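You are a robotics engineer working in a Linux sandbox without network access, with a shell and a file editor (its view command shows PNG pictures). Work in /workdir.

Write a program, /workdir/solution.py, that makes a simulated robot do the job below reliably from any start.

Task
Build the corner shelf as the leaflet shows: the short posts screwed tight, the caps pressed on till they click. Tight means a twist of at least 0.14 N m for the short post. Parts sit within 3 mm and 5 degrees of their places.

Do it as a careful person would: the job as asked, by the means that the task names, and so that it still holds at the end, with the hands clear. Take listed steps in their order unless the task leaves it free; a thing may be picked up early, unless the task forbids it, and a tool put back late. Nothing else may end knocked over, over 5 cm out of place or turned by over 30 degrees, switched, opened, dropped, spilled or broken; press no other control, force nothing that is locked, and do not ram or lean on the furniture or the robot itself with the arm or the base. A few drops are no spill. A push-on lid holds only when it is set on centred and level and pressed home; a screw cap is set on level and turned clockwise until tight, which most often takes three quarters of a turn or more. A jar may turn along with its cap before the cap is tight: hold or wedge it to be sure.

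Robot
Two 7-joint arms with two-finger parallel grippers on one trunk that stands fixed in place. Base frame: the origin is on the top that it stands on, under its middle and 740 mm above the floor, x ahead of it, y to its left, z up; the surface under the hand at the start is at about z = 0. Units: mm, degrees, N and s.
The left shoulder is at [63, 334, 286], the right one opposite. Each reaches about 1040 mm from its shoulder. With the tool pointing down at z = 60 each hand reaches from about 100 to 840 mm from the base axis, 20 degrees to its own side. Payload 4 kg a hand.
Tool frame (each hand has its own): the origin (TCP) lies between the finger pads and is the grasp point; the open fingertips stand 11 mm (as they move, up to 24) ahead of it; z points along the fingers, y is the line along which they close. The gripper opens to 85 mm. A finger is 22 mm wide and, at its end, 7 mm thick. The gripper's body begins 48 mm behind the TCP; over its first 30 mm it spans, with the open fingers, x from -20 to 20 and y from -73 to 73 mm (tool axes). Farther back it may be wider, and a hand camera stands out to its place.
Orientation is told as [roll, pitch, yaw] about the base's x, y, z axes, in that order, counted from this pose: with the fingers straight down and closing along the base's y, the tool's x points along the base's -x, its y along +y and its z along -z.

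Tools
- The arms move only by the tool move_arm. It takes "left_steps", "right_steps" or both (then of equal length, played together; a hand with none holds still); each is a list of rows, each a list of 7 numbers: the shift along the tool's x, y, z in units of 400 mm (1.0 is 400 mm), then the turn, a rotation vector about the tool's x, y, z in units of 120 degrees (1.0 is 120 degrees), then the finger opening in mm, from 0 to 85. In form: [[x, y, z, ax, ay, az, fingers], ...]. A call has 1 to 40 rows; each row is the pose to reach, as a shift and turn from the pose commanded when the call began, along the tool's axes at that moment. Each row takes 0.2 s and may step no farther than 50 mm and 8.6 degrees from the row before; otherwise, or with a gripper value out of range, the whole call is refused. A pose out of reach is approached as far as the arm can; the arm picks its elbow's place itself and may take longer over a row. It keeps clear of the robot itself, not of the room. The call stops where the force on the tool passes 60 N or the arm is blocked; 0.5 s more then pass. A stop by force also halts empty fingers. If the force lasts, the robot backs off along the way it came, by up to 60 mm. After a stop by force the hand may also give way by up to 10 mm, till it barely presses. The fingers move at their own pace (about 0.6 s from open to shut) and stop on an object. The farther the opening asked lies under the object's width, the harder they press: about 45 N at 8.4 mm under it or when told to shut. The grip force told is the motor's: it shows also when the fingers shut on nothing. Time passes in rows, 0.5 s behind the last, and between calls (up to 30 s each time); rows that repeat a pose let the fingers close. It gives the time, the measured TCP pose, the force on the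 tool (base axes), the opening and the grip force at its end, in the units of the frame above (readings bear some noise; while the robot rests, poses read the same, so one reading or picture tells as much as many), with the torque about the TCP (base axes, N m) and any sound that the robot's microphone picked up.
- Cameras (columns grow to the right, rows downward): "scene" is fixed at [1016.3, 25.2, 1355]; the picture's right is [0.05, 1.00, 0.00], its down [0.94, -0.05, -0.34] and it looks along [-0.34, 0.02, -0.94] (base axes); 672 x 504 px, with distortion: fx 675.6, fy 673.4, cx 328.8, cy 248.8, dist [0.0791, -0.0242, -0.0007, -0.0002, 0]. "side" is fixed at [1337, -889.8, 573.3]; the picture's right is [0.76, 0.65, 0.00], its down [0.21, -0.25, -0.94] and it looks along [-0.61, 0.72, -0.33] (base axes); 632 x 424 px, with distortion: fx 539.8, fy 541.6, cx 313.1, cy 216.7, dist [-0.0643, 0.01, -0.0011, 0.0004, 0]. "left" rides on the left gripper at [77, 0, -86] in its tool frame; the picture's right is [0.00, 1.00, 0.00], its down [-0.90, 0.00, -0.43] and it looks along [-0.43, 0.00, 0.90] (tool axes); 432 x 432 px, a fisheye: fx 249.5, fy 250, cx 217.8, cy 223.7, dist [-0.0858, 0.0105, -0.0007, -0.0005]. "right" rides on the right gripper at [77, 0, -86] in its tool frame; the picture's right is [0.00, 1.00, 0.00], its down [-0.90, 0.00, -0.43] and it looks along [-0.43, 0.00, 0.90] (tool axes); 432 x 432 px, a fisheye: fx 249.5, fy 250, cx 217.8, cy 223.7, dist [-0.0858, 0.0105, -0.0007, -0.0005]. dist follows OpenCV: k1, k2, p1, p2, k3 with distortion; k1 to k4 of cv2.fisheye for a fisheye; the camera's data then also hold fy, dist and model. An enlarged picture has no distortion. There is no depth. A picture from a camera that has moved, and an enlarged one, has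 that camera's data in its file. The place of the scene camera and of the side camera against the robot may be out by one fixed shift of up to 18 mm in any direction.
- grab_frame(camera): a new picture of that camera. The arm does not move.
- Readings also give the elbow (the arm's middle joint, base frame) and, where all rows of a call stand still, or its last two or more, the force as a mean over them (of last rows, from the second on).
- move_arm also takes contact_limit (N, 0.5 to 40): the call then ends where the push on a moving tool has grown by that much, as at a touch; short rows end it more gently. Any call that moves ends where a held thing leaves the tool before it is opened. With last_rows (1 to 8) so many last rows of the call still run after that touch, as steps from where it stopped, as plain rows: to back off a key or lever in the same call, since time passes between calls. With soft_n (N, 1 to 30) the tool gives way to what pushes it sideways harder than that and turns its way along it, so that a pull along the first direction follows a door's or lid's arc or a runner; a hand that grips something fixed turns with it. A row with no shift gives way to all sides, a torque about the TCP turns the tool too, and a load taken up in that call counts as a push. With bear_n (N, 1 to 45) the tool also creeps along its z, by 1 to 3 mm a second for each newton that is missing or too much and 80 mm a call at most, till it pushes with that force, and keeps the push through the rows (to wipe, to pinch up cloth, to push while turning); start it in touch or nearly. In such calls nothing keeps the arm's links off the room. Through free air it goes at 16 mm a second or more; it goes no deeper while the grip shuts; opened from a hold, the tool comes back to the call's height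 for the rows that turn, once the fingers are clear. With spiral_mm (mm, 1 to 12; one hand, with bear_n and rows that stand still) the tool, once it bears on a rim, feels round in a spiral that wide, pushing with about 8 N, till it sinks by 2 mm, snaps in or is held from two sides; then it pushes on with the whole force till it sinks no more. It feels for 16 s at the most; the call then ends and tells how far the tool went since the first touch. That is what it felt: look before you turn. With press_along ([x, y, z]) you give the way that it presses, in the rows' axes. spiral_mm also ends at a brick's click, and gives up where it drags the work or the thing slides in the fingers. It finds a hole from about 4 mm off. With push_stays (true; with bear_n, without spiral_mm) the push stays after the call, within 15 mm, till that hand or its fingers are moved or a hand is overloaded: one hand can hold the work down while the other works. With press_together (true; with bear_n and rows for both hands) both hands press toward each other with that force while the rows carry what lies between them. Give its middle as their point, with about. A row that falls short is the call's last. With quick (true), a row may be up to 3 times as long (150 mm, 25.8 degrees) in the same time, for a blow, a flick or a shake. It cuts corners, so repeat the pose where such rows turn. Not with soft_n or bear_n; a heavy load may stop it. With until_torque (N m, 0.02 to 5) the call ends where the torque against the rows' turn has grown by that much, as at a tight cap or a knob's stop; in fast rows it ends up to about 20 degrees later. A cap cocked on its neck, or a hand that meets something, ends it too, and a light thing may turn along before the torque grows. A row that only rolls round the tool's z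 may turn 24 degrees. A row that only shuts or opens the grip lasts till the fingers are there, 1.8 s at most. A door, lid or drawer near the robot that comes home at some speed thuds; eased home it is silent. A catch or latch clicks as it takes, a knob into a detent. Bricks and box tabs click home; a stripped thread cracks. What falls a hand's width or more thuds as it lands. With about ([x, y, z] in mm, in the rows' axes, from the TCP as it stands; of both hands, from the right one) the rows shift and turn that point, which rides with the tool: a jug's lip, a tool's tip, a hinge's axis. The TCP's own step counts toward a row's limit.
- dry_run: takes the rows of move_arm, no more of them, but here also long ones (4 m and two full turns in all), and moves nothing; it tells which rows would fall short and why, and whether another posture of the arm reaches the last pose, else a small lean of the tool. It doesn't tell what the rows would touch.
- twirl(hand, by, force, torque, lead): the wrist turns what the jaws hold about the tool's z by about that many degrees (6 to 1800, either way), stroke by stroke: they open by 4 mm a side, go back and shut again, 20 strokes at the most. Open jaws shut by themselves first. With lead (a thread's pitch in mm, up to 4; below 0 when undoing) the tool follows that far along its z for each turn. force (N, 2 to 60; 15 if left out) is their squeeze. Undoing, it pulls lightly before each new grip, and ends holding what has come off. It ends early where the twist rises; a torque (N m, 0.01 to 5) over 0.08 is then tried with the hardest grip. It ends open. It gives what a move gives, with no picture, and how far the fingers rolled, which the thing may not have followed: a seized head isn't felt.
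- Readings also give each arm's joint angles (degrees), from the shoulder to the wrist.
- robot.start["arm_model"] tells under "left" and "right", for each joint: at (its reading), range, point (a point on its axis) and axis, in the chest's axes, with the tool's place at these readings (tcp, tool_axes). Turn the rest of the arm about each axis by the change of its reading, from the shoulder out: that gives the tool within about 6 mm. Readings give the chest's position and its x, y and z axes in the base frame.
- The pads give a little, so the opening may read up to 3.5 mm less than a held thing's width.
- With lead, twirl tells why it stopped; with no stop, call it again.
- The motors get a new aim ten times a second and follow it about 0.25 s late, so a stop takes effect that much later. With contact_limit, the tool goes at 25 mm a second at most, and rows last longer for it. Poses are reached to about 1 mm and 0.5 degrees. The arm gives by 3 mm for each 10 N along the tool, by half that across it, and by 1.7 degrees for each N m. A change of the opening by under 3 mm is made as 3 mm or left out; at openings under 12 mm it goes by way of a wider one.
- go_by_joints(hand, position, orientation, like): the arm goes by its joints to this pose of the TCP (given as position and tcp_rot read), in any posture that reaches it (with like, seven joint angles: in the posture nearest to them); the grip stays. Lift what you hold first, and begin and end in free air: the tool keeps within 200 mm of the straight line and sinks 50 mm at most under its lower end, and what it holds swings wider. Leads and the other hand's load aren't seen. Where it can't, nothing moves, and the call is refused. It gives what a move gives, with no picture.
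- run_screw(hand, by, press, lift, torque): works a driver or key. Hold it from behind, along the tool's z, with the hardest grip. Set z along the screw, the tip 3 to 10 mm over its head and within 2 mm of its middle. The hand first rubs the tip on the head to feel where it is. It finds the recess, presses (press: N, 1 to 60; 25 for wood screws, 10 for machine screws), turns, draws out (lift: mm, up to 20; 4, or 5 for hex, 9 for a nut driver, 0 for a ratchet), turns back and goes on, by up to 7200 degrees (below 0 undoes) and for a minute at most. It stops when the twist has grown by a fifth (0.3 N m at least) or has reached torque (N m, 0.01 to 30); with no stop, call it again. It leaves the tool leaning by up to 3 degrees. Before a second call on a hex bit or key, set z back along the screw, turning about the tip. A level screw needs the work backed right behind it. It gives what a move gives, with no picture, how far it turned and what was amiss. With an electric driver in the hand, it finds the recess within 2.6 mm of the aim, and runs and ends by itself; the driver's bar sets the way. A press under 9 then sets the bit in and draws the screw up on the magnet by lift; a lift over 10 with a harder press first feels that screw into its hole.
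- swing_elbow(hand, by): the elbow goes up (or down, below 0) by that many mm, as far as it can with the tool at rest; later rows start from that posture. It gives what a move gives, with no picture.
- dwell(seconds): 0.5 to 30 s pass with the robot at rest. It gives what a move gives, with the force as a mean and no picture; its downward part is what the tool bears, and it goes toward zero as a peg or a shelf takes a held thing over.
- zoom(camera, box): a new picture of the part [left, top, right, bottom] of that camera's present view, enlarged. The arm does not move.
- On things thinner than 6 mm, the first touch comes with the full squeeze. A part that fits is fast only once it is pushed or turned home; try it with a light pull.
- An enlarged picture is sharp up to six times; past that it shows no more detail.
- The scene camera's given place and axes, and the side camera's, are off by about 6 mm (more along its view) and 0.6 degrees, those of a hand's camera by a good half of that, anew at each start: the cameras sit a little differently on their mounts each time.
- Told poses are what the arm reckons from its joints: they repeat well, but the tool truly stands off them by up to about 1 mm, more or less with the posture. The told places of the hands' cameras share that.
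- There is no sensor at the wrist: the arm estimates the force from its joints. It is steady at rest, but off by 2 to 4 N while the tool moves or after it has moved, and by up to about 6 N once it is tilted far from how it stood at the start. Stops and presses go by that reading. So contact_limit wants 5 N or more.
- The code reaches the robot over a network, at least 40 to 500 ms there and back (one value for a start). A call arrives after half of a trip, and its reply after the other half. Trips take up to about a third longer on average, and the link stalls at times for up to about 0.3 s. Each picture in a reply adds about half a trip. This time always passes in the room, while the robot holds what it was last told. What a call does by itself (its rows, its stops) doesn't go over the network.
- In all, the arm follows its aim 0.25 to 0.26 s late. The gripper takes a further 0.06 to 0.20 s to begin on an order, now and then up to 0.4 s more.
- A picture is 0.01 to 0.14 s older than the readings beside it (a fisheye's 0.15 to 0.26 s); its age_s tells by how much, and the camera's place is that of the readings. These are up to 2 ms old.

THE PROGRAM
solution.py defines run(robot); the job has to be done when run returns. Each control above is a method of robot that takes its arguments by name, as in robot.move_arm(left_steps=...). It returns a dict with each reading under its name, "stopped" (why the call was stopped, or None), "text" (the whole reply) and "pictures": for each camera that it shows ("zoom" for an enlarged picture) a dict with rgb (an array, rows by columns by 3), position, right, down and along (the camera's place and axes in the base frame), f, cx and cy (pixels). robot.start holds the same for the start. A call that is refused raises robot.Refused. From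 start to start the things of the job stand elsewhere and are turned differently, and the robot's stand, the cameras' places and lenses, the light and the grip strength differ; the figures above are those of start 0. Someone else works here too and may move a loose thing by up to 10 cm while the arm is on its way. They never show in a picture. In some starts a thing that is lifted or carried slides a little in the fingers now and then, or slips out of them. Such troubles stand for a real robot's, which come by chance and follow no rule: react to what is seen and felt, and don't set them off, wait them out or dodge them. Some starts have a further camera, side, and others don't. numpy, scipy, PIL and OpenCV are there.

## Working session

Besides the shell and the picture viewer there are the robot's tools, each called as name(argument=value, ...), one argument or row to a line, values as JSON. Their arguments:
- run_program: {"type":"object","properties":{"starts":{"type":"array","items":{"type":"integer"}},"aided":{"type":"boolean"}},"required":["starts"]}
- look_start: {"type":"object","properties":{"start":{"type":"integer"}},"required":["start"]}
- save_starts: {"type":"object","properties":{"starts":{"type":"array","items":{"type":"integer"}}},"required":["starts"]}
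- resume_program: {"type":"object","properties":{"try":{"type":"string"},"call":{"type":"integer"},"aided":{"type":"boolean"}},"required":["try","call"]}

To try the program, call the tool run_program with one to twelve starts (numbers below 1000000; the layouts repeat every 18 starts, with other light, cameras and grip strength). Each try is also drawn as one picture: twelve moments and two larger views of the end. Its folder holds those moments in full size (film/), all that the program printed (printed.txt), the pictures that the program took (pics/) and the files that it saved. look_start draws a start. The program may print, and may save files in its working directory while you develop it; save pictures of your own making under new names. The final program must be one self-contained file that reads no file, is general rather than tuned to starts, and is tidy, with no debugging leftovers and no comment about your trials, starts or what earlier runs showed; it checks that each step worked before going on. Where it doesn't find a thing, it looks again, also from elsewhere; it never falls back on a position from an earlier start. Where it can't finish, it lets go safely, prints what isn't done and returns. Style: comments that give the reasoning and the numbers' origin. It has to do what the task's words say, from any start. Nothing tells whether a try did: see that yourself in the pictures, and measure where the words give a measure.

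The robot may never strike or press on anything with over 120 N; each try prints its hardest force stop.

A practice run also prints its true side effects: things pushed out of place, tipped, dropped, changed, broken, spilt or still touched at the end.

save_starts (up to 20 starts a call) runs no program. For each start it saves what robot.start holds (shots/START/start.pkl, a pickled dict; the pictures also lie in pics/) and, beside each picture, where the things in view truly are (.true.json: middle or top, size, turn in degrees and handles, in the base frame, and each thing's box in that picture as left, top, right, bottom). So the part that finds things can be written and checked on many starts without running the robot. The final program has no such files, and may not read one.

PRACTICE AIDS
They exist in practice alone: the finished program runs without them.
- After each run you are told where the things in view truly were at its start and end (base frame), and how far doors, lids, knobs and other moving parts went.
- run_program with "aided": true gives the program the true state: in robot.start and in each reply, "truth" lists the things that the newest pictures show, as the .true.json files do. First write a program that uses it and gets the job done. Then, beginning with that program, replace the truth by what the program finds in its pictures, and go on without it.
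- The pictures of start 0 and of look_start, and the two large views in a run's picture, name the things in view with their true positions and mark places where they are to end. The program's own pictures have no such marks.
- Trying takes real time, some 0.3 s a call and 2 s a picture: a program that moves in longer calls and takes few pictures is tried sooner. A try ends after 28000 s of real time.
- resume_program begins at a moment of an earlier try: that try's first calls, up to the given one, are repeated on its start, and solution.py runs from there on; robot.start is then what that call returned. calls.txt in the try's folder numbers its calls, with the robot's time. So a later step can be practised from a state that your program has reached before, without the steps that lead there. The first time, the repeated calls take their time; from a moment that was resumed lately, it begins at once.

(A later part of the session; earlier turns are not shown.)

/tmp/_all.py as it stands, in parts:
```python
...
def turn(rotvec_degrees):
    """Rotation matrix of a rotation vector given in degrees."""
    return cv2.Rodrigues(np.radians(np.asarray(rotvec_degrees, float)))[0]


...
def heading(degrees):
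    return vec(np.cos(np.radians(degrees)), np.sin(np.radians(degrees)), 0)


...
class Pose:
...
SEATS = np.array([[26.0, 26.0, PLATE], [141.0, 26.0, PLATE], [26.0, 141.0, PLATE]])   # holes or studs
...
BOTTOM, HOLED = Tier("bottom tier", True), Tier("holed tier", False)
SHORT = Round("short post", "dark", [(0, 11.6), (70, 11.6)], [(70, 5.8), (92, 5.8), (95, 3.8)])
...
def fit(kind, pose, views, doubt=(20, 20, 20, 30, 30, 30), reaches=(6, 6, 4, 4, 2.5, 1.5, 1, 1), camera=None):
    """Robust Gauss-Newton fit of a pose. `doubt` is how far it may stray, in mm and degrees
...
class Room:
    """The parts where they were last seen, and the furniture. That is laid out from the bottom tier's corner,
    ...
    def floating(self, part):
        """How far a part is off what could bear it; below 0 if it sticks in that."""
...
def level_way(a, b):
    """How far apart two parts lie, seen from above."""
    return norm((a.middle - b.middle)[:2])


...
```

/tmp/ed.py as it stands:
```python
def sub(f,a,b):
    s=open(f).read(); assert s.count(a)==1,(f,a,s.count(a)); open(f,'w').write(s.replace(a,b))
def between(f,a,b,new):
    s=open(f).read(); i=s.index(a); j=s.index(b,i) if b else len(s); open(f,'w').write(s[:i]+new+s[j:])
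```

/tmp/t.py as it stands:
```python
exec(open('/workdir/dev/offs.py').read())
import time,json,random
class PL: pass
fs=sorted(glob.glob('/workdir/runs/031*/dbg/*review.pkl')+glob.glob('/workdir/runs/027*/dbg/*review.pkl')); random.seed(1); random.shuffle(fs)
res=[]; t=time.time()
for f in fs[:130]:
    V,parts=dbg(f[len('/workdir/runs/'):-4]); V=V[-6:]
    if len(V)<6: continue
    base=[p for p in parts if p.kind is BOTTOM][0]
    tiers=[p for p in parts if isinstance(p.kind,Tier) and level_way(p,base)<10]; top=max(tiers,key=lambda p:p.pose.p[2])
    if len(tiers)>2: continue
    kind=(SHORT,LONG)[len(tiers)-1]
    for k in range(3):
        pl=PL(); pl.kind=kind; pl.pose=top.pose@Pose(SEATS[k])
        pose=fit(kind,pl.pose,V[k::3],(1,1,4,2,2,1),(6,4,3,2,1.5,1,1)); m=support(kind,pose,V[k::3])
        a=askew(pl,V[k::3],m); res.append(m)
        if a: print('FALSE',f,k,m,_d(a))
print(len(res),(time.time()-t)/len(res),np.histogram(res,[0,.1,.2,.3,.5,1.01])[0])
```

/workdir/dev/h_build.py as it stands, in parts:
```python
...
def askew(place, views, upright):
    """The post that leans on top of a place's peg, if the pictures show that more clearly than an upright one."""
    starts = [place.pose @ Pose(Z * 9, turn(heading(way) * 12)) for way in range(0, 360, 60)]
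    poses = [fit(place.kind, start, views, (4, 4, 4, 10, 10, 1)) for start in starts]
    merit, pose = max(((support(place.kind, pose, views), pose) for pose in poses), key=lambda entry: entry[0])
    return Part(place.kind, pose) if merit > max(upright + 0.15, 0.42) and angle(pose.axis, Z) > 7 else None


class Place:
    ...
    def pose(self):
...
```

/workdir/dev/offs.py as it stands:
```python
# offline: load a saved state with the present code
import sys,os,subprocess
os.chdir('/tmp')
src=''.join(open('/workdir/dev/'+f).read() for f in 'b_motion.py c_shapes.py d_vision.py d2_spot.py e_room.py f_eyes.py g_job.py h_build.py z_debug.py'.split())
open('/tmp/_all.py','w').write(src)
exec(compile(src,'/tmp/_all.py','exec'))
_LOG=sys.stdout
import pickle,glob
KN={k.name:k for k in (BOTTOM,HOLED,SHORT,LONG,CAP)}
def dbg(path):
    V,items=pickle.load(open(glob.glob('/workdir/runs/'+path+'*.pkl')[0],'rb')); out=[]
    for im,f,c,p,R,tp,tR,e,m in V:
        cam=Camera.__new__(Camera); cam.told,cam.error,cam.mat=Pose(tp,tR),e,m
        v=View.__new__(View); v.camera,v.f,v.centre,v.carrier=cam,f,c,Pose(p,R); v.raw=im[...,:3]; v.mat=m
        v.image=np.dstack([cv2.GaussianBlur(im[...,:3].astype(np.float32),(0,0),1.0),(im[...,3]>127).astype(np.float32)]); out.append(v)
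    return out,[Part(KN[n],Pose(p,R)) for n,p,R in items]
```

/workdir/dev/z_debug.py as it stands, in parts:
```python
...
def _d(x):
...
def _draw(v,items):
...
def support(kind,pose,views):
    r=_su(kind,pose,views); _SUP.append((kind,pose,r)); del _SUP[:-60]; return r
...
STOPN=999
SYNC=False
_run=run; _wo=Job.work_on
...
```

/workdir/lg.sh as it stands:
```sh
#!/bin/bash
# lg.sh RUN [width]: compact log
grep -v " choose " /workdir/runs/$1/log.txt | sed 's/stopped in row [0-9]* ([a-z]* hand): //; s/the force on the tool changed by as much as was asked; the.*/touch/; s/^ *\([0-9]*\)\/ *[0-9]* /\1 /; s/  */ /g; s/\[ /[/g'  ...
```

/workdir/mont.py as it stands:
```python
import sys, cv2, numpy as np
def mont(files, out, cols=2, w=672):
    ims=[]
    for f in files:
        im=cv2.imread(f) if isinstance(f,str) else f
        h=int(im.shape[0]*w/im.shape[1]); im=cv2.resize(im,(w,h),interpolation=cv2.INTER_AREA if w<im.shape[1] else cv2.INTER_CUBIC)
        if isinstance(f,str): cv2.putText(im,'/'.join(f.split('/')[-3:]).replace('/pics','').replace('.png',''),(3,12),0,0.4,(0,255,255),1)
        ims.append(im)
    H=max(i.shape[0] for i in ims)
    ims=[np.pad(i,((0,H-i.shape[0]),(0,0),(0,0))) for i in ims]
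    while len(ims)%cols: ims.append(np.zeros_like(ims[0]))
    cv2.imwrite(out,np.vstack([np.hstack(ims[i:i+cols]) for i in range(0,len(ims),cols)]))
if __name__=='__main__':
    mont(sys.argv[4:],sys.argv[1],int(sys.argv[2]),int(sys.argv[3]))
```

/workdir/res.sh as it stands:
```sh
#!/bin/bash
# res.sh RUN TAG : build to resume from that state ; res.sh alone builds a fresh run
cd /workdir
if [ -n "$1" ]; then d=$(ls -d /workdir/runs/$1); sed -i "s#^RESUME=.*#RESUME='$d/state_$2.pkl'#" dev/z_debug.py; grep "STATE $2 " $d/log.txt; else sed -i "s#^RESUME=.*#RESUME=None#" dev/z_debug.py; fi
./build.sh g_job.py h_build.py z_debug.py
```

```bash
cd /workdir; sed -i 's#sed .s/stopped in row#sed -E "s/ \\| stops so far: [0-9]+//" | grep -v "stop: *$" | &#' lg.sh; cat lg.sh; ./lg.sh 040_start402 230 | grep -v " inspect " | head -34; grep -m1 "stops so far" runs/040_start402/log.txt | cut -c1-400;  ./lg.sh 039_start403 230 | head -8; python3 mont.py /tmp/m.png 1 900 runs/039_start403/dbg/023_inspect.jpg
```

```text
#!/bin/bash
# lg.sh RUN [width]: compact log
grep -v " choose " /workdir/runs/$1/log.txt | sed -E "s/ \| stops so far: [0-9]+//" | grep -v "stop: *$" | sed 's/stopped in row [0-9]* ([a-z]* hand): //; s/the force on the tool changed by as much as was asked; the.*/touch/; s/^ *\([0-9]*\)\/ *[0-9]* /\1 /; s/  */ /g; s/\[ /[/g' | cut -c1-${2:-200}
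873 TROUBLE Mishap('resumed') 
873 STATE f251 call 251
885 survey_tiers [] => None [H[436.4 206.8 49.7] t0 b0, H[437.2 -304. 49.8] t0 b0] #1 (5s)
885 clear_shelf [] => None (0s)
900 review [right] => None s0.00 s0.00 s0.01 s0.01 s0.02 #2 (14s)
1154 survey [short post] => None [L[599.6 299.3 72. ] t0 b139, L[599.5 234.4 72. ] t0 b-13, C[534.6 -393.3 24.3] t0 b75, H[436.4 206.8 49.7] t0 b0, H[437.2 -304. 49.8] t0 b0, C[684.4 -105.4 9.7] t0 b142, C[553.6 166.4 24.4] t0 b16
1154 STATE c426 call 426
1154 === WORK 3 short post
1201 inspect_tier [[436.4 206.8 49.7], [40.9 20.9]] => H[437. 206.4 48.9] t0 b-0 #20 (27s)
1220 approach [left, H[436.4 206.1 48.9] t0 b0, P[436.9 136.9 75.8] lean0 cam-0, 19.00] => None h0.5 TRUE-h [13.6 12.9 4.1] t0 y90.0 #21 (18s)
1224 take [left P[435.8 137.2 75.1] lean0 cam0 -> P[445.1 165.4 76. ] lean0 cam0 open 19/19] => None (4.8, array([32. , 29.3, 7. , 107.1, -4.9, 44.1, -22.8])) (26s)
1227 look_in_hand [left] => None st 0.39 0.40 wide 0.63 SLID | t0->1 shift [-1.2 0.4 -0.4] | TRUE-h [0.8 0.5 -0.3] t1 y90.0 #22 (7s)
1234 play left {'contact_limit': 5} 10 goal [444.6 165.6 72.2] at [444.7 165.6 75.7] F [0.9 0.6 -2.2] w 4.8 T [0.2 -0.5 2.2] stop: touch
1234 feel -12.0 went -8.5 True
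1237 let_go [left] => None (4s)
1237 set_down [left P[435.8 137.2 75.1] lean0 cam0 -> P[445.1 165.4 76. ] lean0 cam0 open 19/19] => None H[445.4 235. 48.9] t0 b-0 (25s)
1237 make_room [S[426. 141.2 26.8] t90 b153] => None (84s)
1288 play left {'contact_limit': 5} 11 goal [431.8 137.4 55.9] at [431.4 137.7 59.8] F [0.7 2.4 1. ] w 12.8 T [-3. 1.5 2.4] stop: touch
1288 feel -14.0 went -10.1 True
1294 drag [S[420.6 110.7 26.6] t90 b153, left, P[431.4 137.7 60.7] lean0 cam153, [-6.5 -29.3 0. ]] => None #24 (47s)
1294 make_room [S[420.6 110.7 26.6] t90 b153] => None (58s)
1332 approach [left, S[420.3 111.5 27. ] t90 b153, P[444.3 99.9 46.2] lean0 cam-27, 37.20] => None s0.8 TRUE-s [0.7 0.5 0. ] t90 y63.0 #26 (23s)
1335 play left {} 4 goal [444. 100. 86.4] at [443.9 99.8 86. ] F [-0.8 1.9 -1.8] w 0.0 T [-1.3 -1.1 0.4] stop: the held thing left the tool; the commanded pose is now the 
1335 take [left P[444. 99.7 46.5] lean0 cam-26 -> P[555.1 74.7 46.1] lean0 cam45 open 37/37] => RAISED (30s)
1335 set_on [short post] => RAISED (252s)
1335 TROUBLE Mishap('a short post did not come up') 
1335 STATE f504 call 504
1347 survey_tiers [] => None [H[445.5 235.6 49.6] t0 b-0, H[437.3 -303.9 49.9] t0 b0] #27 (6s)
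1347 clear_shelf [] => None (0s)
1363 review [left] => None s0.00 s0.00 s0.01 s0.01 s0.02 #28 (17s)
1371 survey [short post] => None [L[599.6 299.3 72. ] t0 b139, L[599.5 234.4 72. ] t0 b-13, C[534.6 -393.3 24.3] t0 b75, C[684.4 -105.4 9.7] t0 b142, C[553.6 166.4 24.4] t0 b161, L[599.4 169.7 72. ] t0 b104, S[420.3 111.5 27. ] t9
1371 STATE c533 call 533
1371 === WORK 3 short post
1413 approach [left, S[424.4 113.4 26.7] t90 b153, P[448.2 101.1 45.9] lean0 cam-27, 37.20] => None s0.7 TRUE-s [0.6 -0.4 0.3] t90 y63.0 #31 (21s)
  875/  18    play right {} 1 goal [388.5  20.2 153.3] at [388.5  20.2 153.3] F [-0.8 -0.1  0. ] w 37.2 T [-0.9 -0.4  2.2] stop:  | stops so far: 1
950 TROUBLE Mishap('resumed') 
950 STATE f294 call 294
962 survey_tiers [] => None [H[436.9 306.7 48.3] t0 b0, H[438.4 -203.7 51.3] t1 b0] #1 (6s)
962 clear_shelf [] => None (0s)
978 review [right] => None s0.15 s0.28[389.9 120.5 42.2] s0.33[389.7 120.3 42.9] s0.43[390.2 120.4 42.6] s0.17 #2 (17s)
1003 inspect [[487.3 -55.4 14.9], 45.00] => [] #3 (16s)
1020 inspect [[383.1 130.2 31.9], 45.00] => [] #4 (17s)
1032 inspect [[683.7 238.9 14.9], 45.00] => [C[677.9 244.6 9.7] t0 b94] #5 (13s)
```

View /tmp/m.png

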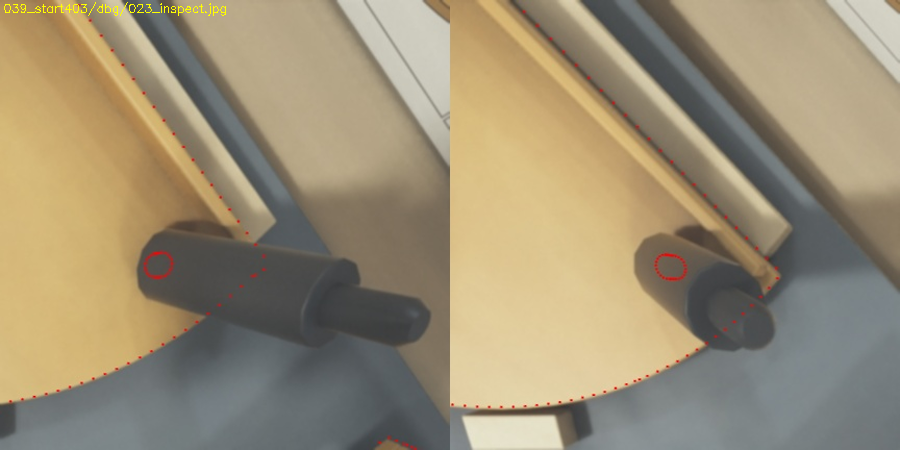

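```bash
cd /workdir; python3 - <<'E'
exec(open('/tmp/ed.py').read())
H='/workdir/dev/h_build.py'
sub(H,'''    starts = [place.pose @ Pose(Z * 9, turn(heading(way) * 12)) for way in range(0, 360, 60)]
    poses = [fit(place.kind, start, views, (4, 4, 4, 10, 10, 1)) for start in starts]
''','''    leans = [heading(way) * lean for lean, step in ((12, 60), (26, 30)) for way in range(0, 360, step)]
    poses = [fit(place.kind, place.pose @ Pose(Z * 7, turn(lean)), views, (4, 4, 4, 15, 15, 1)) for lean in leans]
''')
E
cat > /tmp/t2.py <<'E'
exec(open('/workdir/dev/offs.py').read())
class PL: pass
for n in ('002','014','025'):
    V,parts=dbg('039_start403/dbg/'+n); V=V[-6:]
    base=[p for p in parts if p.kind is BOTTOM][0]
    pl=PL(); pl.kind=SHORT; pl.pose=base.pose@Pose(SEATS[2])
    a=askew(pl,V[2::3],0.15); print(_d(a),a.pose.p,support(SHORT,a.pose,V[2::3]))
    room=Room(base); room.parts=[p for p in parts if p.kind is not SHORT or level_way(p,a)>50]; print(room.floating(a))
cv2.imwrite('/tmp/m.png',np.hstack([_draw(v,[(SHORT,a.pose)]) for v in V[2::3]]))
E
python3 /tmp/t2.py; python3 /tmp/t.py
```

```text
S[379.3 140.6  81.8] t31 b118 [390.8 119.3  40.9] 0.828442146365073
3.1158471745216794
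S[379.7 140.5  81.5] t31 b119 [391.4 118.9  40.8] 0.8123732544712493
2.881905403266682
S[379.4 140.9  81. ] t31 b119 [391.3 119.1  40.5] 0.7972996712489538
2.5102279218390855
291 0.6293891918208591 [ 97   0   0  22 172]
```

```bash
cd /workdir; ./res.sh 033_start403 c294; sed -i 's/^STOP=99/STOP=4/; s/^SYNC=False/SYNC=True/' solution.py
```

```text
  725/1076 STATE c294 call 294
```

resume_program(
  try="032_start403",
  call=394,
  aided=true,
)

```text
start 403: the program ran to its end; ended at 1239 s after 106 calls; force stops 0; side effects: none; picture: runs/041_start403/film.png
truly, at the start (base frame, mm): holed tier middle [450.0, -190.0, 53.0], turned 90.0 degrees; holed tier middle [450.0, 320.0, 53.0], turned 90.0 degrees; long post middle [600.0, 270.0, 72.0], turned 90.0 degrees; long post middle [600.0, 335.0, 72.0], turned 90.0 degrees; long post middle [600.0, 400.0, 72.0], turned 90.0 degrees; short post middle [487.0, -55.0, 27.0], turned 95.0 degrees; post cap middle [513.0, -130.0, 24.0], turned -173.0 degrees; short post middle [616.0, -279.0, 27.0], turned 162.0 degrees; post cap middle [677.0, 244.0, 9.0], turned 153.0 degrees; short post middle [705.0, 83.0, 12.0], turned 91.0 degrees; post cap middle [548.0, 191.0, 24.0], turned 46.0 degrees; seat cover middle [288.0, 669.0, 58.0], its own corners [[418.0, 786.0, 59.0], [170.0, 791.0, 59.0], [163.0, 559.0, 59.0], [411.0, 554.0, 59.0]], 100% lying open; stool seat board middle [290.0, 670.0, 49.0], turned 180.0 degrees; corner shelf leaflet middle [193.0, 54.0, 133.0], turned 93.0 degrees; studded bottom tier middle [450.0, 65.0, 32.0], turned 90.0 degrees; oak moulding middle [-20.0, 590.0, 60.0], turned -180.0 degrees
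truly, at the end (base frame, mm): holed tier middle [450.0, -190.0, 53.0], turned 90.0 degrees; holed tier middle [450.0, 320.0, 53.0], turned 90.0 degrees; long post middle [600.0, 270.0, 72.0], turned 90.0 degrees; long post middle [600.0, 335.0, 72.0], turned 90.0 degrees; long post middle [600.0, 400.0, 72.0], turned 90.0 degrees; short post middle [393.0, 122.0, 80.0], turned -133.0 degrees; post cap middle [513.0, -130.0, 24.0], turned -173.0 degrees; short post middle [507.0, 6.0, 80.0], turned -104.0 degrees; post cap middle [677.0, 244.0, 9.0], turned 153.0 degrees; short post middle [392.0, 7.0, 80.0], turned 14.0 degrees; post cap middle [548.0, 191.0, 24.0], turned 45.0 degrees; corner shelf leaflet middle [193.0, 54.0, 133.0], turned 93.0 degrees; studded bottom tier middle [451.0, 66.0, 32.0], turned 89.0 degrees; corner shelf kit board middle [495.0, 65.0, 20.0], turned 90.0 degrees
```

```bash
cd /workdir; ./lg.sh $(ls runs | tail -1) 210 | tail -36
```

```text
950 TROUBLE Mishap('resumed') 
950 STATE f294 call 294
962 survey_tiers [] => None [H[437. 306.7 48.5] t0 b0, H[438.5 -203.7 51.3] t1 b0] #1 (5s)
962 clear_shelf [] => None (0s)
977 review [right] => None s0.83[391.1 118.9 41.5] s0.17 s0.14 s0.13 s0.15 #2 (15s)
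1003 inspect [[487.3 -55.4 14.9], 45.00] => [] #3 (11s)
1019 inspect [[379.5 140.5 31.9], 45.00] => [S[379.4 141.4 78.3] t32 b118] #4 (13s)
1019 survey [short post] => None [L[600.7 400.3 71.9] t0 b-99, L[600.7 335.1 71.9] t0 b-94, L[600.8 270.1 72. ] t0 b-103, C[677.9 244.7 9.7] t0 b-26, C[549.2 191.4 24.4] t0 b93, C[513. -130.6 24.4] t0 b-12, H[4
1019 STATE c341 call 341
1019 === WORK 3 short post
1030 inspect [[379.4 141.4 31.9], 25] => [S[379.3 141.3 78.4] t32 b118] #5 (10s)
1046 approach [left, S[378.8 142.6 78.4] t32 b118, P[382.2 136. 87. ] lean2 cam-62, 37.20] => None s0.8 TRUE-s [-0.8 -0.6 2.6] t32 y-74.0 #6 (11s)
1050 take [left P[380.9 137.1 87.8] lean2 cam-62 -> P[386.1 110.7 89. ] lean30 cam-120 open 37/37] => None (23.5, array([10.1, 24.9, -25.8, 116.3, 14.5, 40. , 17.2])) (15s)
1057 look_in_hand [left] => None st 0.59 0.59 wide 0.76 | t0->0 shift [0. -0. 0.2] | TRUE-s [-1.8 -1.8 0.8] t1 y-130.0 #7 (3s)
1066 feel -46.0 went -32.0 True
1067 sound_out [left, short post, P[386.2 111.5 84.4] lean30 cam-120] => -1.01 peg s0.94[391.1 120. 31.9]TRUE-s [-2.1 -3. 100.1] t1 y-130.0 (11s)
1071 feel -18.0 went -3.8 True
1075 play left {'bear_n': 8, 'spiral_mm': 4} 5 goal [385.9 111.3 94.6] at [387.4 113. 88.8] F [0.5 -0.7 2. ] w 23.1 T [-1.8 1.4 2.9] stop: it sank and bears again, or is held from two sides; the comm | the left
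1078 let_go [left] => None (3s)
1078 set_on [short post] => None (64s)
1090 approach [left, S[391.5 120.1 84.9] t0 b0, P[391.1 120. 108.5] lean0 cam-120, 37.20] => None s0.7 TRUE-s [-1.5 -0.1 0.1] t0 y-132.0 #8 (9s)
1090 twirl {'hand': 'left', 'by': 1800, 'force': 20, 'torque': 0.2, 'lead': 1.25} -> [392.1, 122.4, 106.4] [-0.26, -0.16, 0.17] stop: None | fingers rolled: 850.0 strokes: 6
1150 twirl {'hand': 'left', 'by': 1800, 'force': 20, 'torque': 0.2, 'lead': 1.25} -> [393.9, 123.6, 104.2] [-0.66, -0.31, 0.15] stop: the twist at the wrist rose to the torque asked for | fingers rolled: 579.0 
1213 twirl {'hand': 'left', 'by': 45, 'force': 20, 'torque': 0.22, 'lead': 1.25} -> [394.0, 124.4, 104.0] [-0.52, -0.18, 0.04] stop: the twist at the wrist rose to the torque asked for | fingers rolled: 2.0 str
1238 review [left] => None b0.76[367.5 -18.7 22.8] b0.76[367.5 -18.7 22.8] s0.68[393.9 6.8 32.9] s0.46[508.5 6.2 32.4] s0.78[394.2 122.1 31.7] #9 (11s)
1238 STOPPED
```

```bash
cd /workdir; ./res.sh; grep -n '^STOP\|^SYNC\|^RESUME' solution.py
```

```text
2184:RESUME=None
2185:STOPN=999
2186:SYNC=False
2188:STOP=99
```

run_program(
  starts=[500,501,502,503,504,505,506,507,508,509,510,511],
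  aided=true,
)

```text
start 500: the program ran to its end; ended at 1588 s after 877 calls; force stops 0; side effects: none; picture: runs/042_start500/film.png
truly, at the start (base frame, mm): holed tier middle [450.0, -190.0, 53.0], turned 90.0 degrees; holed tier middle [450.0, 320.0, 53.0], turned 90.0 degrees; long post middle [600.0, 270.0, 72.0], turned 90.0 degrees; long post middle [600.0, 335.0, 72.0], turned 90.0 degrees; long post middle [600.0, 400.0, 72.0], turned 90.0 degrees; short post middle [641.0, -308.0, 27.0], turned 149.0 degrees; post cap middle [685.0, -191.0, 9.0], turned 24.0 degrees; short post middle [576.0, -166.0, 27.0], turned 48.0 degrees; post cap middle [569.0, 165.0, 24.0], turned 7.0 degrees; short post middle [550.0, -321.0, 27.0], turned 113.0 degrees; post cap middle [616.0, 174.0, 24.0], turned 81.0 degrees; studded bottom tier middle [450.0, 65.0, 32.0], turned 90.0 degrees; corner shelf kit board middle [495.0, 65.0, 20.0], turned 90.0 degrees; corner shelf leaflet middle [168.0, 21.0, 133.0], turned 89.0 degrees
truly, at the end (base frame, mm): holed tier middle [452.0, 65.0, 219.0], turned 90.0 degrees; holed tier middle [452.0, 64.0, 115.0], turned 90.0 degrees; long post middle [393.0, 121.0, 168.0], turned 55.0 degrees; long post middle [507.0, 6.0, 168.0], turned 55.0 degrees; long post middle [392.0, 6.0, 168.0], turned 47.0 degrees; short post middle [392.0, 6.0, 80.0], turned -15.0 degrees; post cap middle [507.0, 6.0, 225.0], turned -31.0 degrees; short post middle [507.0, 6.0, 80.0], turned -135.0 degrees; post cap middle [392.0, 6.0, 225.0], turned 124.0 degrees; short post middle [393.0, 121.0, 80.0], turned -23.0 degrees; post cap middle [393.0, 121.0, 225.0], turned 115.0 degrees; seat cover middle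 [289.0, 669.0, 58.0], its own corners [[418.0, 786.0, 59.0], [170.0, 791.0, 59.0], [163.0, 558.0, 59.0], [411.0, 554.0, 59.0]], 100% lying open; stool seat board middle [290.0, 670.0, 49.0], turned 180.0 degrees
truly, parts that move: island right top drawer slides from 0 (shut) to 351 (open) mm: 0 at the start, 0 to 0 on the way, 0 at the end

start 501: the program ran to its end; ended at 1651 s after 967 calls; force stops 0; side effects: none; picture: runs/042_start501/film.png
truly, at the start (base frame, mm): holed tier middle [450.0, -190.0, 53.0], turned 90.0 degrees; holed tier middle [450.0, 320.0, 53.0], turned 90.0 degrees; long post middle [600.0, 270.0, 72.0], turned 90.0 degrees; long post middle [600.0, 335.0, 72.0], turned 90.0 degrees; long post middle [600.0, 400.0, 72.0], turned 90.0 degrees; short post middle [565.0, -267.0, 27.0], turned 47.0 degrees; post cap middle [579.0, 20.0, 24.0], turned 166.0 degrees; short post middle [568.0, -380.0, 12.0], turned -87.0 degrees; post cap middle [697.0, 54.0, 9.0], turned -100.0 degrees; short post middle [629.0, -139.0, 27.0], turned -128.0 degrees; post cap middle [641.0, 152.0, 24.0], turned 6.0 degrees; corner shelf leaflet middle [195.0, 55.0, 133.0], turned 89.0 degrees; studded bottom tier middle [450.0, 65.0, 32.0], turned 90.0 degrees; corner shelf kit board middle [495.0, 65.0, 20.0], turned 90.0 degrees
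truly, at the end (base frame, mm): holed tier middle [451.0, 64.0, 219.0], turned 90.0 degrees; holed tier middle [451.0, 64.0, 115.0], turned 90.0 degrees; long post middle [391.0, 121.0, 168.0], turned 68.0 degrees; long post middle [506.0, 6.0, 168.0], turned 47.0 degrees; long post middle [391.0, 5.0, 168.0], turned 50.0 degrees; short post middle [392.0, 120.0, 80.0], turned -73.0 degrees; post cap middle [506.0, 6.0, 225.0], turned -88.0 degrees; short post middle [392.0, 5.0, 80.0], turned -168.0 degrees; post cap middle [697.0, 54.0, 9.0], turned -100.0 degrees; short post middle [507.0, 6.0, 80.0], turned -100.0 degrees; post cap middle [391.0, 5.0, 225.0], turned 39.0 degrees; seat cover middle [288.0, 669.0, 58.0], its own corners [[418.0, 786.0, 59.0], [170.0, 791.0, 59.0], [163.0, 559.0, 59.0], [411.0, 554.0, 59.0]], 100% lying open; stool seat board middle [290.0, 670.0, 49.0], turned 180.0 degrees
truly, parts that move: first panel cam turns from 0 (shut) to 170 (open) degrees: -0 at the start, -0 to -0 on the way, -0 at the end; island right top drawer slides from 0 (shut) to 351 (open) mm: 0 at the start, 0 to 0 on the way, 0 at the end
Not done: cap. Last trouble: there is no room to grip a cap

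start 502: the program ran to its end; ended at 1609 s after 946 calls; force stops 0; side effects: none; picture: runs/042_start502/film.png
truly, at the start (base frame, mm): holed tier middle [450.0, -190.0, 53.0], turned 90.0 degrees; holed tier middle [450.0, 320.0, 53.0], turned 90.0 degrees; long post middle [600.0, 270.0, 72.0], turned 90.0 degrees; long post middle [600.0, 335.0, 72.0], turned 90.0 degrees; long post middle [600.0, 400.0, 72.0], turned 90.0 degrees; short post middle [640.0, -58.0, 27.0], turned -119.0 degrees; post cap middle [548.0, -104.0, 24.0], turned 96.0 degrees; short post middle [564.0, 32.0, 27.0], turned 155.0 degrees; post cap middle [498.0, -123.0, 24.0], turned 64.0 degrees; short post middle [694.0, 77.0, 12.0], turned -24.0 degrees; post cap middle [484.0, 428.0, 24.0], turned 40.0 degrees; studded bottom tier middle [450.0, 65.0, 32.0], turned 90.0 degrees; corner shelf kit board middle [495.0, 65.0, 20.0], turned 90.0 degrees; corner shelf leaflet middle [190.0, 53.0, 133.0], turned 89.0 degrees
truly, at the end (base frame, mm): holed tier middle [451.0, 64.0, 219.0], turned 90.0 degrees; holed tier middle [451.0, 64.0, 115.0], turned 90.0 degrees; long post middle [391.0, 120.0, 168.0], turned 63.0 degrees; long post middle [507.0, 6.0, 168.0], turned 49.0 degrees; long post middle [391.0, 5.0, 168.0], turned 45.0 degrees; short post middle [507.0, 6.0, 80.0], turned -43.0 degrees; post cap middle [507.0, 6.0, 225.0], turned 14.0 degrees; short post middle [391.0, 120.0, 80.0], turned 15.0 degrees; post cap middle [391.0, 5.0, 225.0], turned -106.0 degrees; short post middle [391.0, 5.0, 80.0], turned 166.0 degrees; post cap middle [391.0, 120.0, 225.0], turned -46.0 degrees; seat cover middle [289.0, 669.0, 58.0], its own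 corners [[418.0, 786.0, 59.0], [170.0, 791.0, 59.0], [163.0, 558.0, 59.0], [411.0, 554.0, 59.0]], 100% lying open; stool seat board middle [290.0, 670.0, 49.0], turned 180.0 degrees
truly, parts that move: island right top drawer slides from 0 (shut) to 351 (open) mm: 0 at the start, 0 to 0 on the way, 0 at the end

start 503: the program ran to its end; ended at 1501 s after 867 calls; force stops 0; side effects: none; picture: runs/042_start503/film.png
truly, at the start (base frame, mm): holed tier middle [450.0, -190.0, 53.0], turned 90.0 degrees; holed tier middle [450.0, 320.0, 53.0], turned 90.0 degrees; long post middle [600.0, 270.0, 72.0], turned 90.0 degrees; long post middle [600.0, 335.0, 72.0], turned 90.0 degrees; long post middle [600.0, 400.0, 72.0], turned 90.0 degrees; short post middle [582.0, 18.0, 27.0], turned -168.0 degrees; post cap middle [545.0, -132.0, 24.0], turned 6.0 degrees; short post middle [685.0, -319.0, 15.0], turned -55.0 degrees; post cap middle [576.0, -69.0, 24.0], turned 124.0 degrees; short post middle [646.0, -31.0, 27.0], turned 131.0 degrees; post cap middle [548.0, 426.0, 24.0], turned 163.0 degrees; studded bottom tier middle [450.0, 65.0, 32.0], turned 90.0 degrees; corner shelf leaflet middle [200.0, 62.0, 133.0], turned 91.0 degrees; corner shelf kit board middle [495.0, 65.0, 20.0], turned 90.0 degrees
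truly, at the end (base frame, mm): holed tier middle [449.0, 66.0, 219.0], turned 90.0 degrees; holed tier middle [449.0, 65.0, 115.0], turned 90.0 degrees; long post middle [505.0, 6.0, 168.0], turned 52.0 degrees; long post middle [390.0, 121.0, 168.0], turned 62.0 degrees; long post middle [390.0, 6.0, 168.0], turned 52.0 degrees; short post middle [390.0, 121.0, 80.0], turned 46.0 degrees; post cap middle [390.0, 121.0, 225.0], turned 16.0 degrees; short post middle [390.0, 6.0, 80.0], turned -45.0 degrees; post cap middle [505.0, 6.0, 225.0], turned 135.0 degrees; short post middle [505.0, 6.0, 80.0], turned -75.0 degrees; post cap middle [390.0, 6.0, 225.0], turned 58.0 degrees; seat cover middle [288.0, 669.0, 58.0], its own corners [[418.0, 786.0, 59.0], [170.0, 791.0, 59.0], [163.0, 559.0, 59.0], [411.0, 554.0, 59.0]], 100% lying open; stool seat board middle [290.0, 670.0, 49.0], turned 180.0 degrees

start 504: the program ran to its end; ended at 1753 s after 868 calls; force stops 0; side effects: none; picture: runs/042_start504/film.png
truly, at the start (base frame, mm): holed tier middle [450.0, -190.0, 53.0], turned 90.0 degrees; holed tier middle [450.0, 320.0, 53.0], turned 90.0 degrees; long post middle [600.0, 270.0, 72.0], turned 90.0 degrees; long post middle [600.0, 335.0, 72.0], turned 90.0 degrees; long post middle [600.0, 400.0, 72.0], turned 90.0 degrees; short post middle [465.0, -302.0, 27.0], turned 127.0 degrees; post cap middle [628.0, 197.0, 24.0], turned -46.0 degrees; short post middle [533.0, -339.0, 27.0], turned -96.0 degrees; post cap middle [566.0, 90.0, 24.0], turned 53.0 degrees; short post middle [659.0, -60.0, 27.0], turned 14.0 degrees; post cap middle [474.0, 190.0, 24.0], turned 154.0 degrees; seat cover middle [288.0,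 669.0, 58.0], its own corners [[418.0, 786.0, 59.0], [170.0, 791.0, 59.0], [163.0, 559.0, 59.0], [411.0, 554.0, 59.0]], 100% lying open; stool seat board middle [290.0, 670.0, 49.0], turned 180.0 degrees; studded bottom tier middle [450.0, 65.0, 32.0], turned 90.0 degrees
truly, at the end (base frame, mm): holed tier middle [450.0, 65.0, 219.0], turned 90.0 degrees; holed tier middle [450.0, 65.0, 115.0], turned 90.0 degrees; long post middle [506.0, 5.0, 168.0], turned 53.0 degrees; long post middle [391.0, 121.0, 168.0], turned 51.0 degrees; long post middle [391.0, 6.0, 168.0], turned 41.0 degrees; short post middle [391.0, 121.0, 80.0], turned 15.0 degrees; post cap middle [391.0, 6.0, 225.0], turned -28.0 degrees; short post middle [506.0, 6.0, 80.0], turned -44.0 degrees; post cap middle [391.0, 121.0, 225.0], turned -149.0 degrees; short post middle [391.0, 6.0, 80.0], turned -41.0 degrees; post cap middle [506.0, 5.0, 225.0], turned 164.0 degrees; seat cover middle [288.0, 669.0, 58.0], its own corners [[418.0, 786.0, 59.0], [170.0, 791.0, 59.0], [163.0, 559.0, 59.0], [411.0, 554.0, 59.0]], 100% lying open; stool seat board middle [290.0, 670.0, 49.0], turned 180.0 degrees
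truly, parts that move: island right top drawer slides from 0 (shut) to 351 (open) mm: 0 at the start, 0 to 0 on the way, 0 at the end

start 505: the program ran to its end; ended at 1510 s after 875 calls; force stops 0; side effects: none; picture: runs/042_start505/film.png
truly, at the start (base frame, mm): holed tier middle [450.0, -190.0, 53.0], turned 90.0 degrees; holed tier middle [450.0, 320.0, 53.0], turned 90.0 degrees; long post middle [600.0, 270.0, 72.0], turned 90.0 degrees; long post middle [600.0, 335.0, 72.0], turned 90.0 degrees; long post middle [600.0, 400.0, 72.0], turned 90.0 degrees; short post middle [585.0, -126.0, 27.0], turned 118.0 degrees; post cap middle [479.0, 201.0, 24.0], turned -60.0 degrees; short post middle [650.0, -136.0, 27.0], turned 171.0 degrees; post cap middle [674.0, -55.0, 9.0], turned -153.0 degrees; short post middle [484.0, -326.0, 27.0], turned 88.0 degrees; post cap middle [491.0, -123.0, 24.0], turned 125.0 degrees; studded bottom tier middle [450.0, 65.0, 32.0], turned 90.0 degrees; corner shelf kit board middle [495.0, 65.0, 20.0], turned 90.0 degrees; corner shelf leaflet middle [183.0, 60.0, 133.0], turned 90.0 degrees
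truly, at the end (base frame, mm): holed tier middle [451.0, 64.0, 219.0], turned 90.0 degrees; holed tier middle [452.0, 64.0, 115.0], turned 90.0 degrees; long post middle [506.0, 5.0, 168.0], turned 57.0 degrees; long post middle [392.0, 5.0, 168.0], turned 134.0 degrees; long post middle [392.0, 121.0, 168.0], turned 51.0 degrees; short post middle [506.0, 5.0, 80.0], turned -76.0 degrees; post cap middle [506.0, 5.0, 225.0], turned -152.0 degrees; short post middle [391.0, 6.0, 80.0], turned -15.0 degrees; post cap middle [392.0, 121.0, 225.0], turned -149.0 degrees; short post middle [392.0, 121.0, 80.0], turned -87.0 degrees; post cap middle [392.0, 5.0, 225.0], turned 152.0 degrees; seat cover middle [289.0, 669.0, 58.0], its own corners [[418.0, 786.0, 59.0], [170.0, 791.0, 59.0], [163.0, 558.0, 59.0], [411.0, 554.0, 59.0]], 100% lying open; stool seat board middle [290.0, 670.0, 49.0], turned 180.0 degrees
truly, parts that move: first panel cam turns from 0 (shut) to 170 (open) degrees: -0 at the start, -0 to -0 on the way, -0 at the end; island right top drawer slides from 0 (shut) to 351 (open) mm: 0 at the start, 0 to 0 on the way, 0 at the end

start 506: the program ran to its end; ended at 1732 s after 857 calls; force stops 0; side effects: none; picture: runs/042_start506/film.png
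truly, at the start (base frame, mm): holed tier middle [450.0, -190.0, 53.0], turned 90.0 degrees; holed tier middle [450.0, 320.0, 53.0], turned 90.0 degrees; long post middle [600.0, 270.0, 72.0], turned 90.0 degrees; long post middle [600.0, 335.0, 72.0], turned 90.0 degrees; long post middle [600.0, 400.0, 72.0], turned 90.0 degrees; short post middle [692.0, -136.0, 15.0], turned -43.0 degrees; post cap middle [609.0, 212.0, 24.0], turned 17.0 degrees; short post middle [538.0, -51.0, 27.0], turned 163.0 degrees; post cap middle [479.0, -64.0, 24.0], turned 116.0 degrees; short post middle [599.0, -332.0, 27.0], turned 98.0 degrees; post cap middle [515.0, 178.0, 24.0], turned 90.0 degrees; studded bottom tier middle [450.0, 65.0, 32.0], turned 90.0 degrees; corner shelf leaflet middle [178.0, 63.0, 133.0], turned 90.0 degrees; corner shelf kit board middle [495.0, 65.0, 20.0], turned 90.0 degrees
truly, at the end (base frame, mm): holed tier middle [449.0, 65.0, 219.0], turned 91.0 degrees; holed tier middle [449.0, 65.0, 115.0], turned 90.0 degrees; long post middle [505.0, 7.0, 168.0], turned 55.0 degrees; long post middle [390.0, 6.0, 168.0], turned 51.0 degrees; long post middle [389.0, 121.0, 168.0], turned 41.0 degrees; short post middle [390.0, 121.0, 80.0], turned 52.0 degrees; post cap middle [389.0, 121.0, 225.0], turned -2.0 degrees; short post middle [505.0, 6.0, 80.0], turned -74.0 degrees; post cap middle [505.0, 7.0, 225.0], turned 105.0 degrees; short post middle [390.0, 6.0, 80.0], turned -22.0 degrees; post cap middle [390.0, 6.0, 225.0], turned -135.0 degrees; seat cover middle [288.0, 669.0, 58.0], its own corners [[418.0, 786.0, 59.0], [170.0, 791.0, 59.0], [163.0, 559.0, 59.0], [411.0, 554.0, 59.0]], 100% lying open; stool seat board middle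 [290.0, 670.0, 49.0], turned 180.0 degrees
truly, parts that move: island right top drawer slides from 0 (shut) to 351 (open) mm: 0 at the start, 0 to 0 on the way, 0 at the end

start 507: the program ran to its end; ended at 1853 s after 818 calls; force stops 0; side effects: none; picture: runs/042_start507/film.png
truly, at the start (base frame, mm): holed tier middle [450.0, -190.0, 53.0], turned 90.0 degrees; holed tier middle [450.0, 320.0, 53.0], turned 90.0 degrees; long post middle [600.0, 270.0, 72.0], turned 90.0 degrees; long post middle [600.0, 335.0, 72.0], turned 90.0 degrees; long post middle [600.0, 400.0, 72.0], turned 90.0 degrees; short post middle [594.0, 53.0, 27.0], turned -137.0 degrees; post cap middle [682.0, 86.0, 9.0], turned 13.0 degrees; short post middle [520.0, -325.0, 27.0], turned -135.0 degrees; post cap middle [675.0, 329.0, 9.0], turned 130.0 degrees; short post middle [624.0, -363.0, 18.0], turned -59.0 degrees; post cap middle [524.0, 414.0, 24.0], turned -75.0 degrees; corner shelf leaflet middle [184.0, 53.0, 133.0], turned 92.0 degrees; studded bottom tier middle [450.0, 65.0, 32.0], turned 90.0 degrees; corner shelf kit board middle [495.0, 65.0, 20.0], turned 90.0 degrees; seat cover middle [289.0, 669.0, 58.0], its own corners [[418.0, 786.0, 59.0], [170.0, 791.0, 59.0], [163.0, 558.0, 59.0], [411.0, 554.0, 59.0]], 100% lying open; stool seat board middle [290.0, 670.0, 49.0], turned 180.0 degrees
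truly, at the end (base frame, mm): holed tier middle [451.0, 66.0, 219.0], turned 90.0 degrees; holed tier middle [451.0, 66.0, 115.0], turned 90.0 degrees; long post middle [391.0, 122.0, 168.0], turned 54.0 degrees; long post middle [506.0, 7.0, 168.0], turned 47.0 degrees; long post middle [391.0, 6.0, 168.0], turned 50.0 degrees; short post middle [506.0, 7.0, 80.0], turned -60.0 degrees; post cap middle [391.0, 122.0, 225.0], turned 1.0 degrees; short post middle [391.0, 7.0, 80.0], turned -16.0 degrees; post cap middle [391.0, 6.0, 225.0], turned 149.0 degrees; short post middle [391.0, 122.0, 80.0], turned -76.0 degrees; post cap middle [506.0, 7.0, 225.0], turned -27.0 degrees; seat cover middle [289.0, 669.0, 58.0], its own corners [[418.0, 786.0, 59.0], [170.0, 791.0, 59.0], [163.0, 558.0, 59.0], [411.0, 554.0, 59.0]], 100% lying open; stool seat board middle [290.0, 670.0, 49.0], turned 180.0 degrees
truly, parts that move: island right top drawer slides from 0 (shut) to 351 (open) mm: 0 at the start, 0 to 0 on the way, 0 at the end; first panel cam turns from 0 (shut) to 170 (open) degrees: -0 at the start, -0 to -0 on the way, -0 at the end

start 508: the program ran to its end; ended at 1709 s after 798 calls; force stops 0; side effects: none; picture: runs/042_start508/film.png
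truly, at the start (base frame, mm): holed tier middle [450.0, -240.0, 53.0], turned 90.0 degrees; holed tier middle [450.0, 270.0, 53.0], turned 90.0 degrees; long post middle [600.0, 220.0, 72.0], turned 90.0 degrees; long post middle [600.0, 285.0, 72.0], turned 90.0 degrees; long post middle [600.0, 350.0, 72.0], turned 90.0 degrees; short post middle [604.0, -380.0, 27.0], turned 80.0 degrees; post cap middle [614.0, 136.0, 24.0], turned -147.0 degrees; short post middle [593.0, -106.0, 27.0], turned -161.0 degrees; post cap middle [547.0, 231.0, 24.0], turned 103.0 degrees; short post middle [529.0, -108.0, 27.0], turned 100.0 degrees; post cap middle [683.0, 384.0, 9.0], turned -121.0 degrees; studded bottom tier middle [450.0, 15.0, 32.0], turned 90.0 degrees; corner shelf kit board middle [495.0, 15.0, 20.0], turned 90.0 degrees; corner shelf leaflet middle [172.0, 0.0, 133.0], turned 86.0 degrees; seat cover middle [289.0, 619.0, 58.0], its own corners [[418.0, 736.0, 59.0], [170.0, 741.0, 59.0], [163.0, 508.0, 59.0], [411.0, 504.0, 59.0]], 100% lying open; stool seat board middle [290.0, 620.0, 49.0], turned 180.0 degrees
truly, at the end (base frame, mm): holed tier middle [450.0, 15.0, 219.0], turned 90.0 degrees; holed tier middle [450.0, 15.0, 115.0], turned 90.0 degrees; long post middle [391.0, 71.0, 168.0], turned 68.0 degrees; long post middle [506.0, -44.0, 168.0], turned 49.0 degrees; long post middle [391.0, -44.0, 168.0], turned 54.0 degrees; short post middle [391.0, -44.0, 80.0], turned -30.0 degrees; post cap middle [391.0, 71.0, 225.0], turned -165.0 degrees; short post middle [506.0, -43.0, 80.0], turned -89.0 degrees; post cap middle [391.0, -44.0, 225.0], turned 31.0 degrees; short post middle [391.0, 71.0, 80.0], turned -128.0 degrees; post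 cap middle [506.0, -44.0, 225.0], turned -178.0 degrees; seat cover middle [289.0, 619.0, 58.0], its own corners [[418.0, 736.0, 59.0], [170.0, 741.0, 59.0], [163.0, 508.0, 59.0], [411.0, 504.0, 59.0]], 100% lying open; stool seat board middle [290.0, 620.0, 49.0], turned 180.0 degrees
truly, parts that move: island right top drawer slides from 0 (shut) to 351 (open) mm: 0 at the start, 0 to 0 on the way, 0 at the end

start 509: the program ran to its end; ended at 1852 s after 906 calls; force stops 0; side effects: none; picture: runs/042_start509/film.png
truly, at the start (base frame, mm): holed tier middle [400.0, -240.0, 53.0], turned 90.0 degrees; holed tier middle [400.0, 270.0, 53.0], turned 90.0 degrees; long post middle [550.0, 220.0, 72.0], turned 90.0 degrees; long post middle [550.0, 285.0, 72.0], turned 90.0 degrees; long post middle [550.0, 350.0, 72.0], turned 90.0 degrees; short post middle [631.0, -236.0, 12.0], turned -87.0 degrees; post cap middle [582.0, 101.0, 24.0], turned 149.0 degrees; short post middle [532.0, -206.0, 27.0], turned -31.0 degrees; post cap middle [562.0, -96.0, 24.0], turned -23.0 degrees; short post middle [633.0, -44.0, 12.0], turned 105.0 degrees; post cap middle [488.0, -146.0, 24.0], turned -67.0 degrees; studded bottom tier middle [400.0, 15.0, 32.0], turned 90.0 degrees; corner shelf kit board middle [445.0, 15.0, 20.0], turned 90.0 degrees; corner shelf leaflet middle [160.0, 15.0, 133.0], turned 90.0 degrees
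truly, at the end (base frame, mm): holed tier middle [401.0, 15.0, 219.0], turned 89.0 degrees; holed tier middle [401.0, 15.0, 115.0], turned 90.0 degrees; long post middle [342.0, 72.0, 168.0], turned 72.0 degrees; long post middle [456.0, -44.0, 168.0], turned 51.0 degrees; long post middle [341.0, -44.0, 168.0], turned 56.0 degrees; short post middle [342.0, 71.0, 80.0], turned -49.0 degrees; post cap middle [456.0, -44.0, 225.0], turned -136.0 degrees; short post middle [456.0, -44.0, 80.0], turned -104.0 degrees; post cap middle [342.0, 72.0, 225.0], turned -79.0 degrees; short post middle [341.0, -44.0, 80.0], turned 45.0 degrees; post cap middle [341.0, -44.0, 225.0], turned -29.0 degrees; seat cover middle [239.0, 619.0, 58.0], its own corners [[368.0, 736.0, 59.0], [120.0, 741.0, 59.0], [113.0, 508.0, 59.0], [361.0, 504.0, 59.0]], 100% lying open; stool seat board middle [240.0, 620.0, 49.0], turned 180.0 degrees
truly, parts that move: island right top drawer slides from 0 (shut) to 351 (open) mm: 0 at the start, 0 to 0 on the way, 0 at the end

start 510: the program ran to its end; ended at 3120 s after 2072 calls; force stops 0; side effects: cor short2 on the floor; picture: runs/042_start510/film.png
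truly, at the start (base frame, mm): holed tier middle [450.0, -290.0, 53.0], turned 90.0 degrees; holed tier middle [450.0, 220.0, 53.0], turned 90.0 degrees; long post middle [600.0, 170.0, 72.0], turned 90.0 degrees; long post middle [600.0, 235.0, 72.0], turned 90.0 degrees; long post middle [600.0, 300.0, 72.0], turned 90.0 degrees; short post middle [683.0, -201.0, 15.0], turned -57.0 degrees; post cap middle [535.0, -393.0, 24.0], turned -132.0 degrees; short post middle [646.0, -428.0, 27.0], turned 88.0 degrees; post cap middle [685.0, -105.0, 9.0], turned -160.0 degrees; short post middle [562.0, -163.0, 27.0], turned 142.0 degrees; post cap middle [554.0, 167.0, 24.0], turned -52.0 degrees; studded bottom tier middle [450.0, -35.0, 32.0], turned 90.0 degrees; corner shelf kit board middle [495.0, -35.0, 20.0], turned 90.0 degrees; corner shelf leaflet middle [194.0, -37.0, 133.0], turned 92.0 degrees
truly, at the end (base frame, mm): holed tier middle [450.0, -291.0, 53.0], turned 90.0 degrees; holed tier middle [450.0, 219.0, 53.0], turned 90.0 degrees; long post middle [600.0, 170.0, 72.0], turned 90.0 degrees; long post middle [600.0, 235.0, 72.0], turned 90.0 degrees; long post middle [600.0, 300.0, 72.0], turned 90.0 degrees; short post middle [391.0, -95.0, 80.0], turned -45.0 degrees; post cap middle [535.0, -393.0, 24.0], turned -132.0 degrees; short post middle [956.0, -484.0, -728.0], turned 170.0 degrees; post cap middle [685.0, -105.0, 9.0], turned -160.0 degrees; short post middle [506.0, -95.0, 80.0], turned -52.0 degrees; post cap middle [554.0, 167.0, 24.0], turned -52.0 degrees; seat cover middle [289.0, 569.0, 58.0], its own corners [[418.0, 686.0, 59.0], [170.0, 691.0, 59.0], [163.0, 458.0, 59.0], [411.0, 454.0, 59.0]], 100% lying open; stool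 seat board middle [290.0, 570.0, 49.0], turned 180.0 degrees
truly, parts that move: island right top drawer slides from 0 (shut) to 351 (open) mm: 0 at the start, 0 to 0 on the way, 0 at the end
Not done: short post, holed tier, long post, long post, long post, holed tier, cap, cap, cap. Last trouble: no short post is to be seen

start 511: the program ran to its end; ended at 2077 s after 938 calls; force stops 0; side effects: none; picture: runs/042_start511/film.png
truly, at the start (base frame, mm): holed tier middle [450.0, -190.0, 53.0], turned 90.0 degrees; holed tier middle [450.0, 320.0, 53.0], turned 90.0 degrees; long post middle [600.0, 270.0, 72.0], turned 90.0 degrees; long post middle [600.0, 335.0, 72.0], turned 90.0 degrees; long post middle [600.0, 400.0, 72.0], turned 90.0 degrees; short post middle [487.0, -55.0, 27.0], turned 95.0 degrees; post cap middle [513.0, -130.0, 24.0], turned -173.0 degrees; short post middle [616.0, -279.0, 27.0], turned 162.0 degrees; post cap middle [677.0, 244.0, 9.0], turned 153.0 degrees; short post middle [705.0, 83.0, 12.0], turned 91.0 degrees; post cap middle [548.0, 191.0, 24.0], turned 45.0 degrees; studded bottom tier middle [450.0, 65.0, 32.0], turned 90.0 degrees; corner shelf leaflet middle [193.0, 54.0, 133.0], turned 93.0 degrees; corner shelf kit board middle [495.0, 65.0, 20.0], turned 90.0 degrees; seat cover middle [289.0, 669.0, 58.0], its own corners [[418.0, 786.0, 59.0], [170.0, 791.0, 59.0], [163.0, 558.0, 59.0], [411.0, 554.0, 59.0]], 100% lying open; stool seat board middle [290.0, 670.0, 49.0], turned 180.0 degrees
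truly, at the end (base frame, mm): holed tier middle [452.0, 65.0, 115.0], turned 90.0 degrees; holed tier middle [452.0, 64.0, 219.0], turned 90.0 degrees; long post middle [507.0, 5.0, 168.0], turned 66.0 degrees; long post middle [392.0, 5.0, 168.0], turned 55.0 degrees; long post middle [392.0, 120.0, 168.0], turned 49.0 degrees; short post middle [392.0, 121.0, 80.0], turned -75.0 degrees; post cap middle [392.0, 120.0, 225.0], turned 129.0 degrees; short post middle [507.0, 6.0, 80.0], turned -106.0 degrees; post cap middle [392.0, 6.0, 225.0], turned 179.0 degrees; short post middle [392.0, 6.0, 80.0], turned 14.0 degrees; post cap middle [507.0, 5.0, 225.0], turned 124.0 degrees; seat cover middle [289.0, 669.0, 58.0], its own corners [[418.0, 786.0, 59.0], [170.0, 791.0, 59.0], [163.0, 558.0, 59.0], [411.0, 554.0, 59.0]], 100% lying open; stool seat board middle [290.0, 670.0, 49.0], turned 180.0 degrees
truly, parts that move: island right top drawer slides from 0 (shut) to 351 (open) mm: 0 at the start, 0 to 0 on the way, 0 at the end
```

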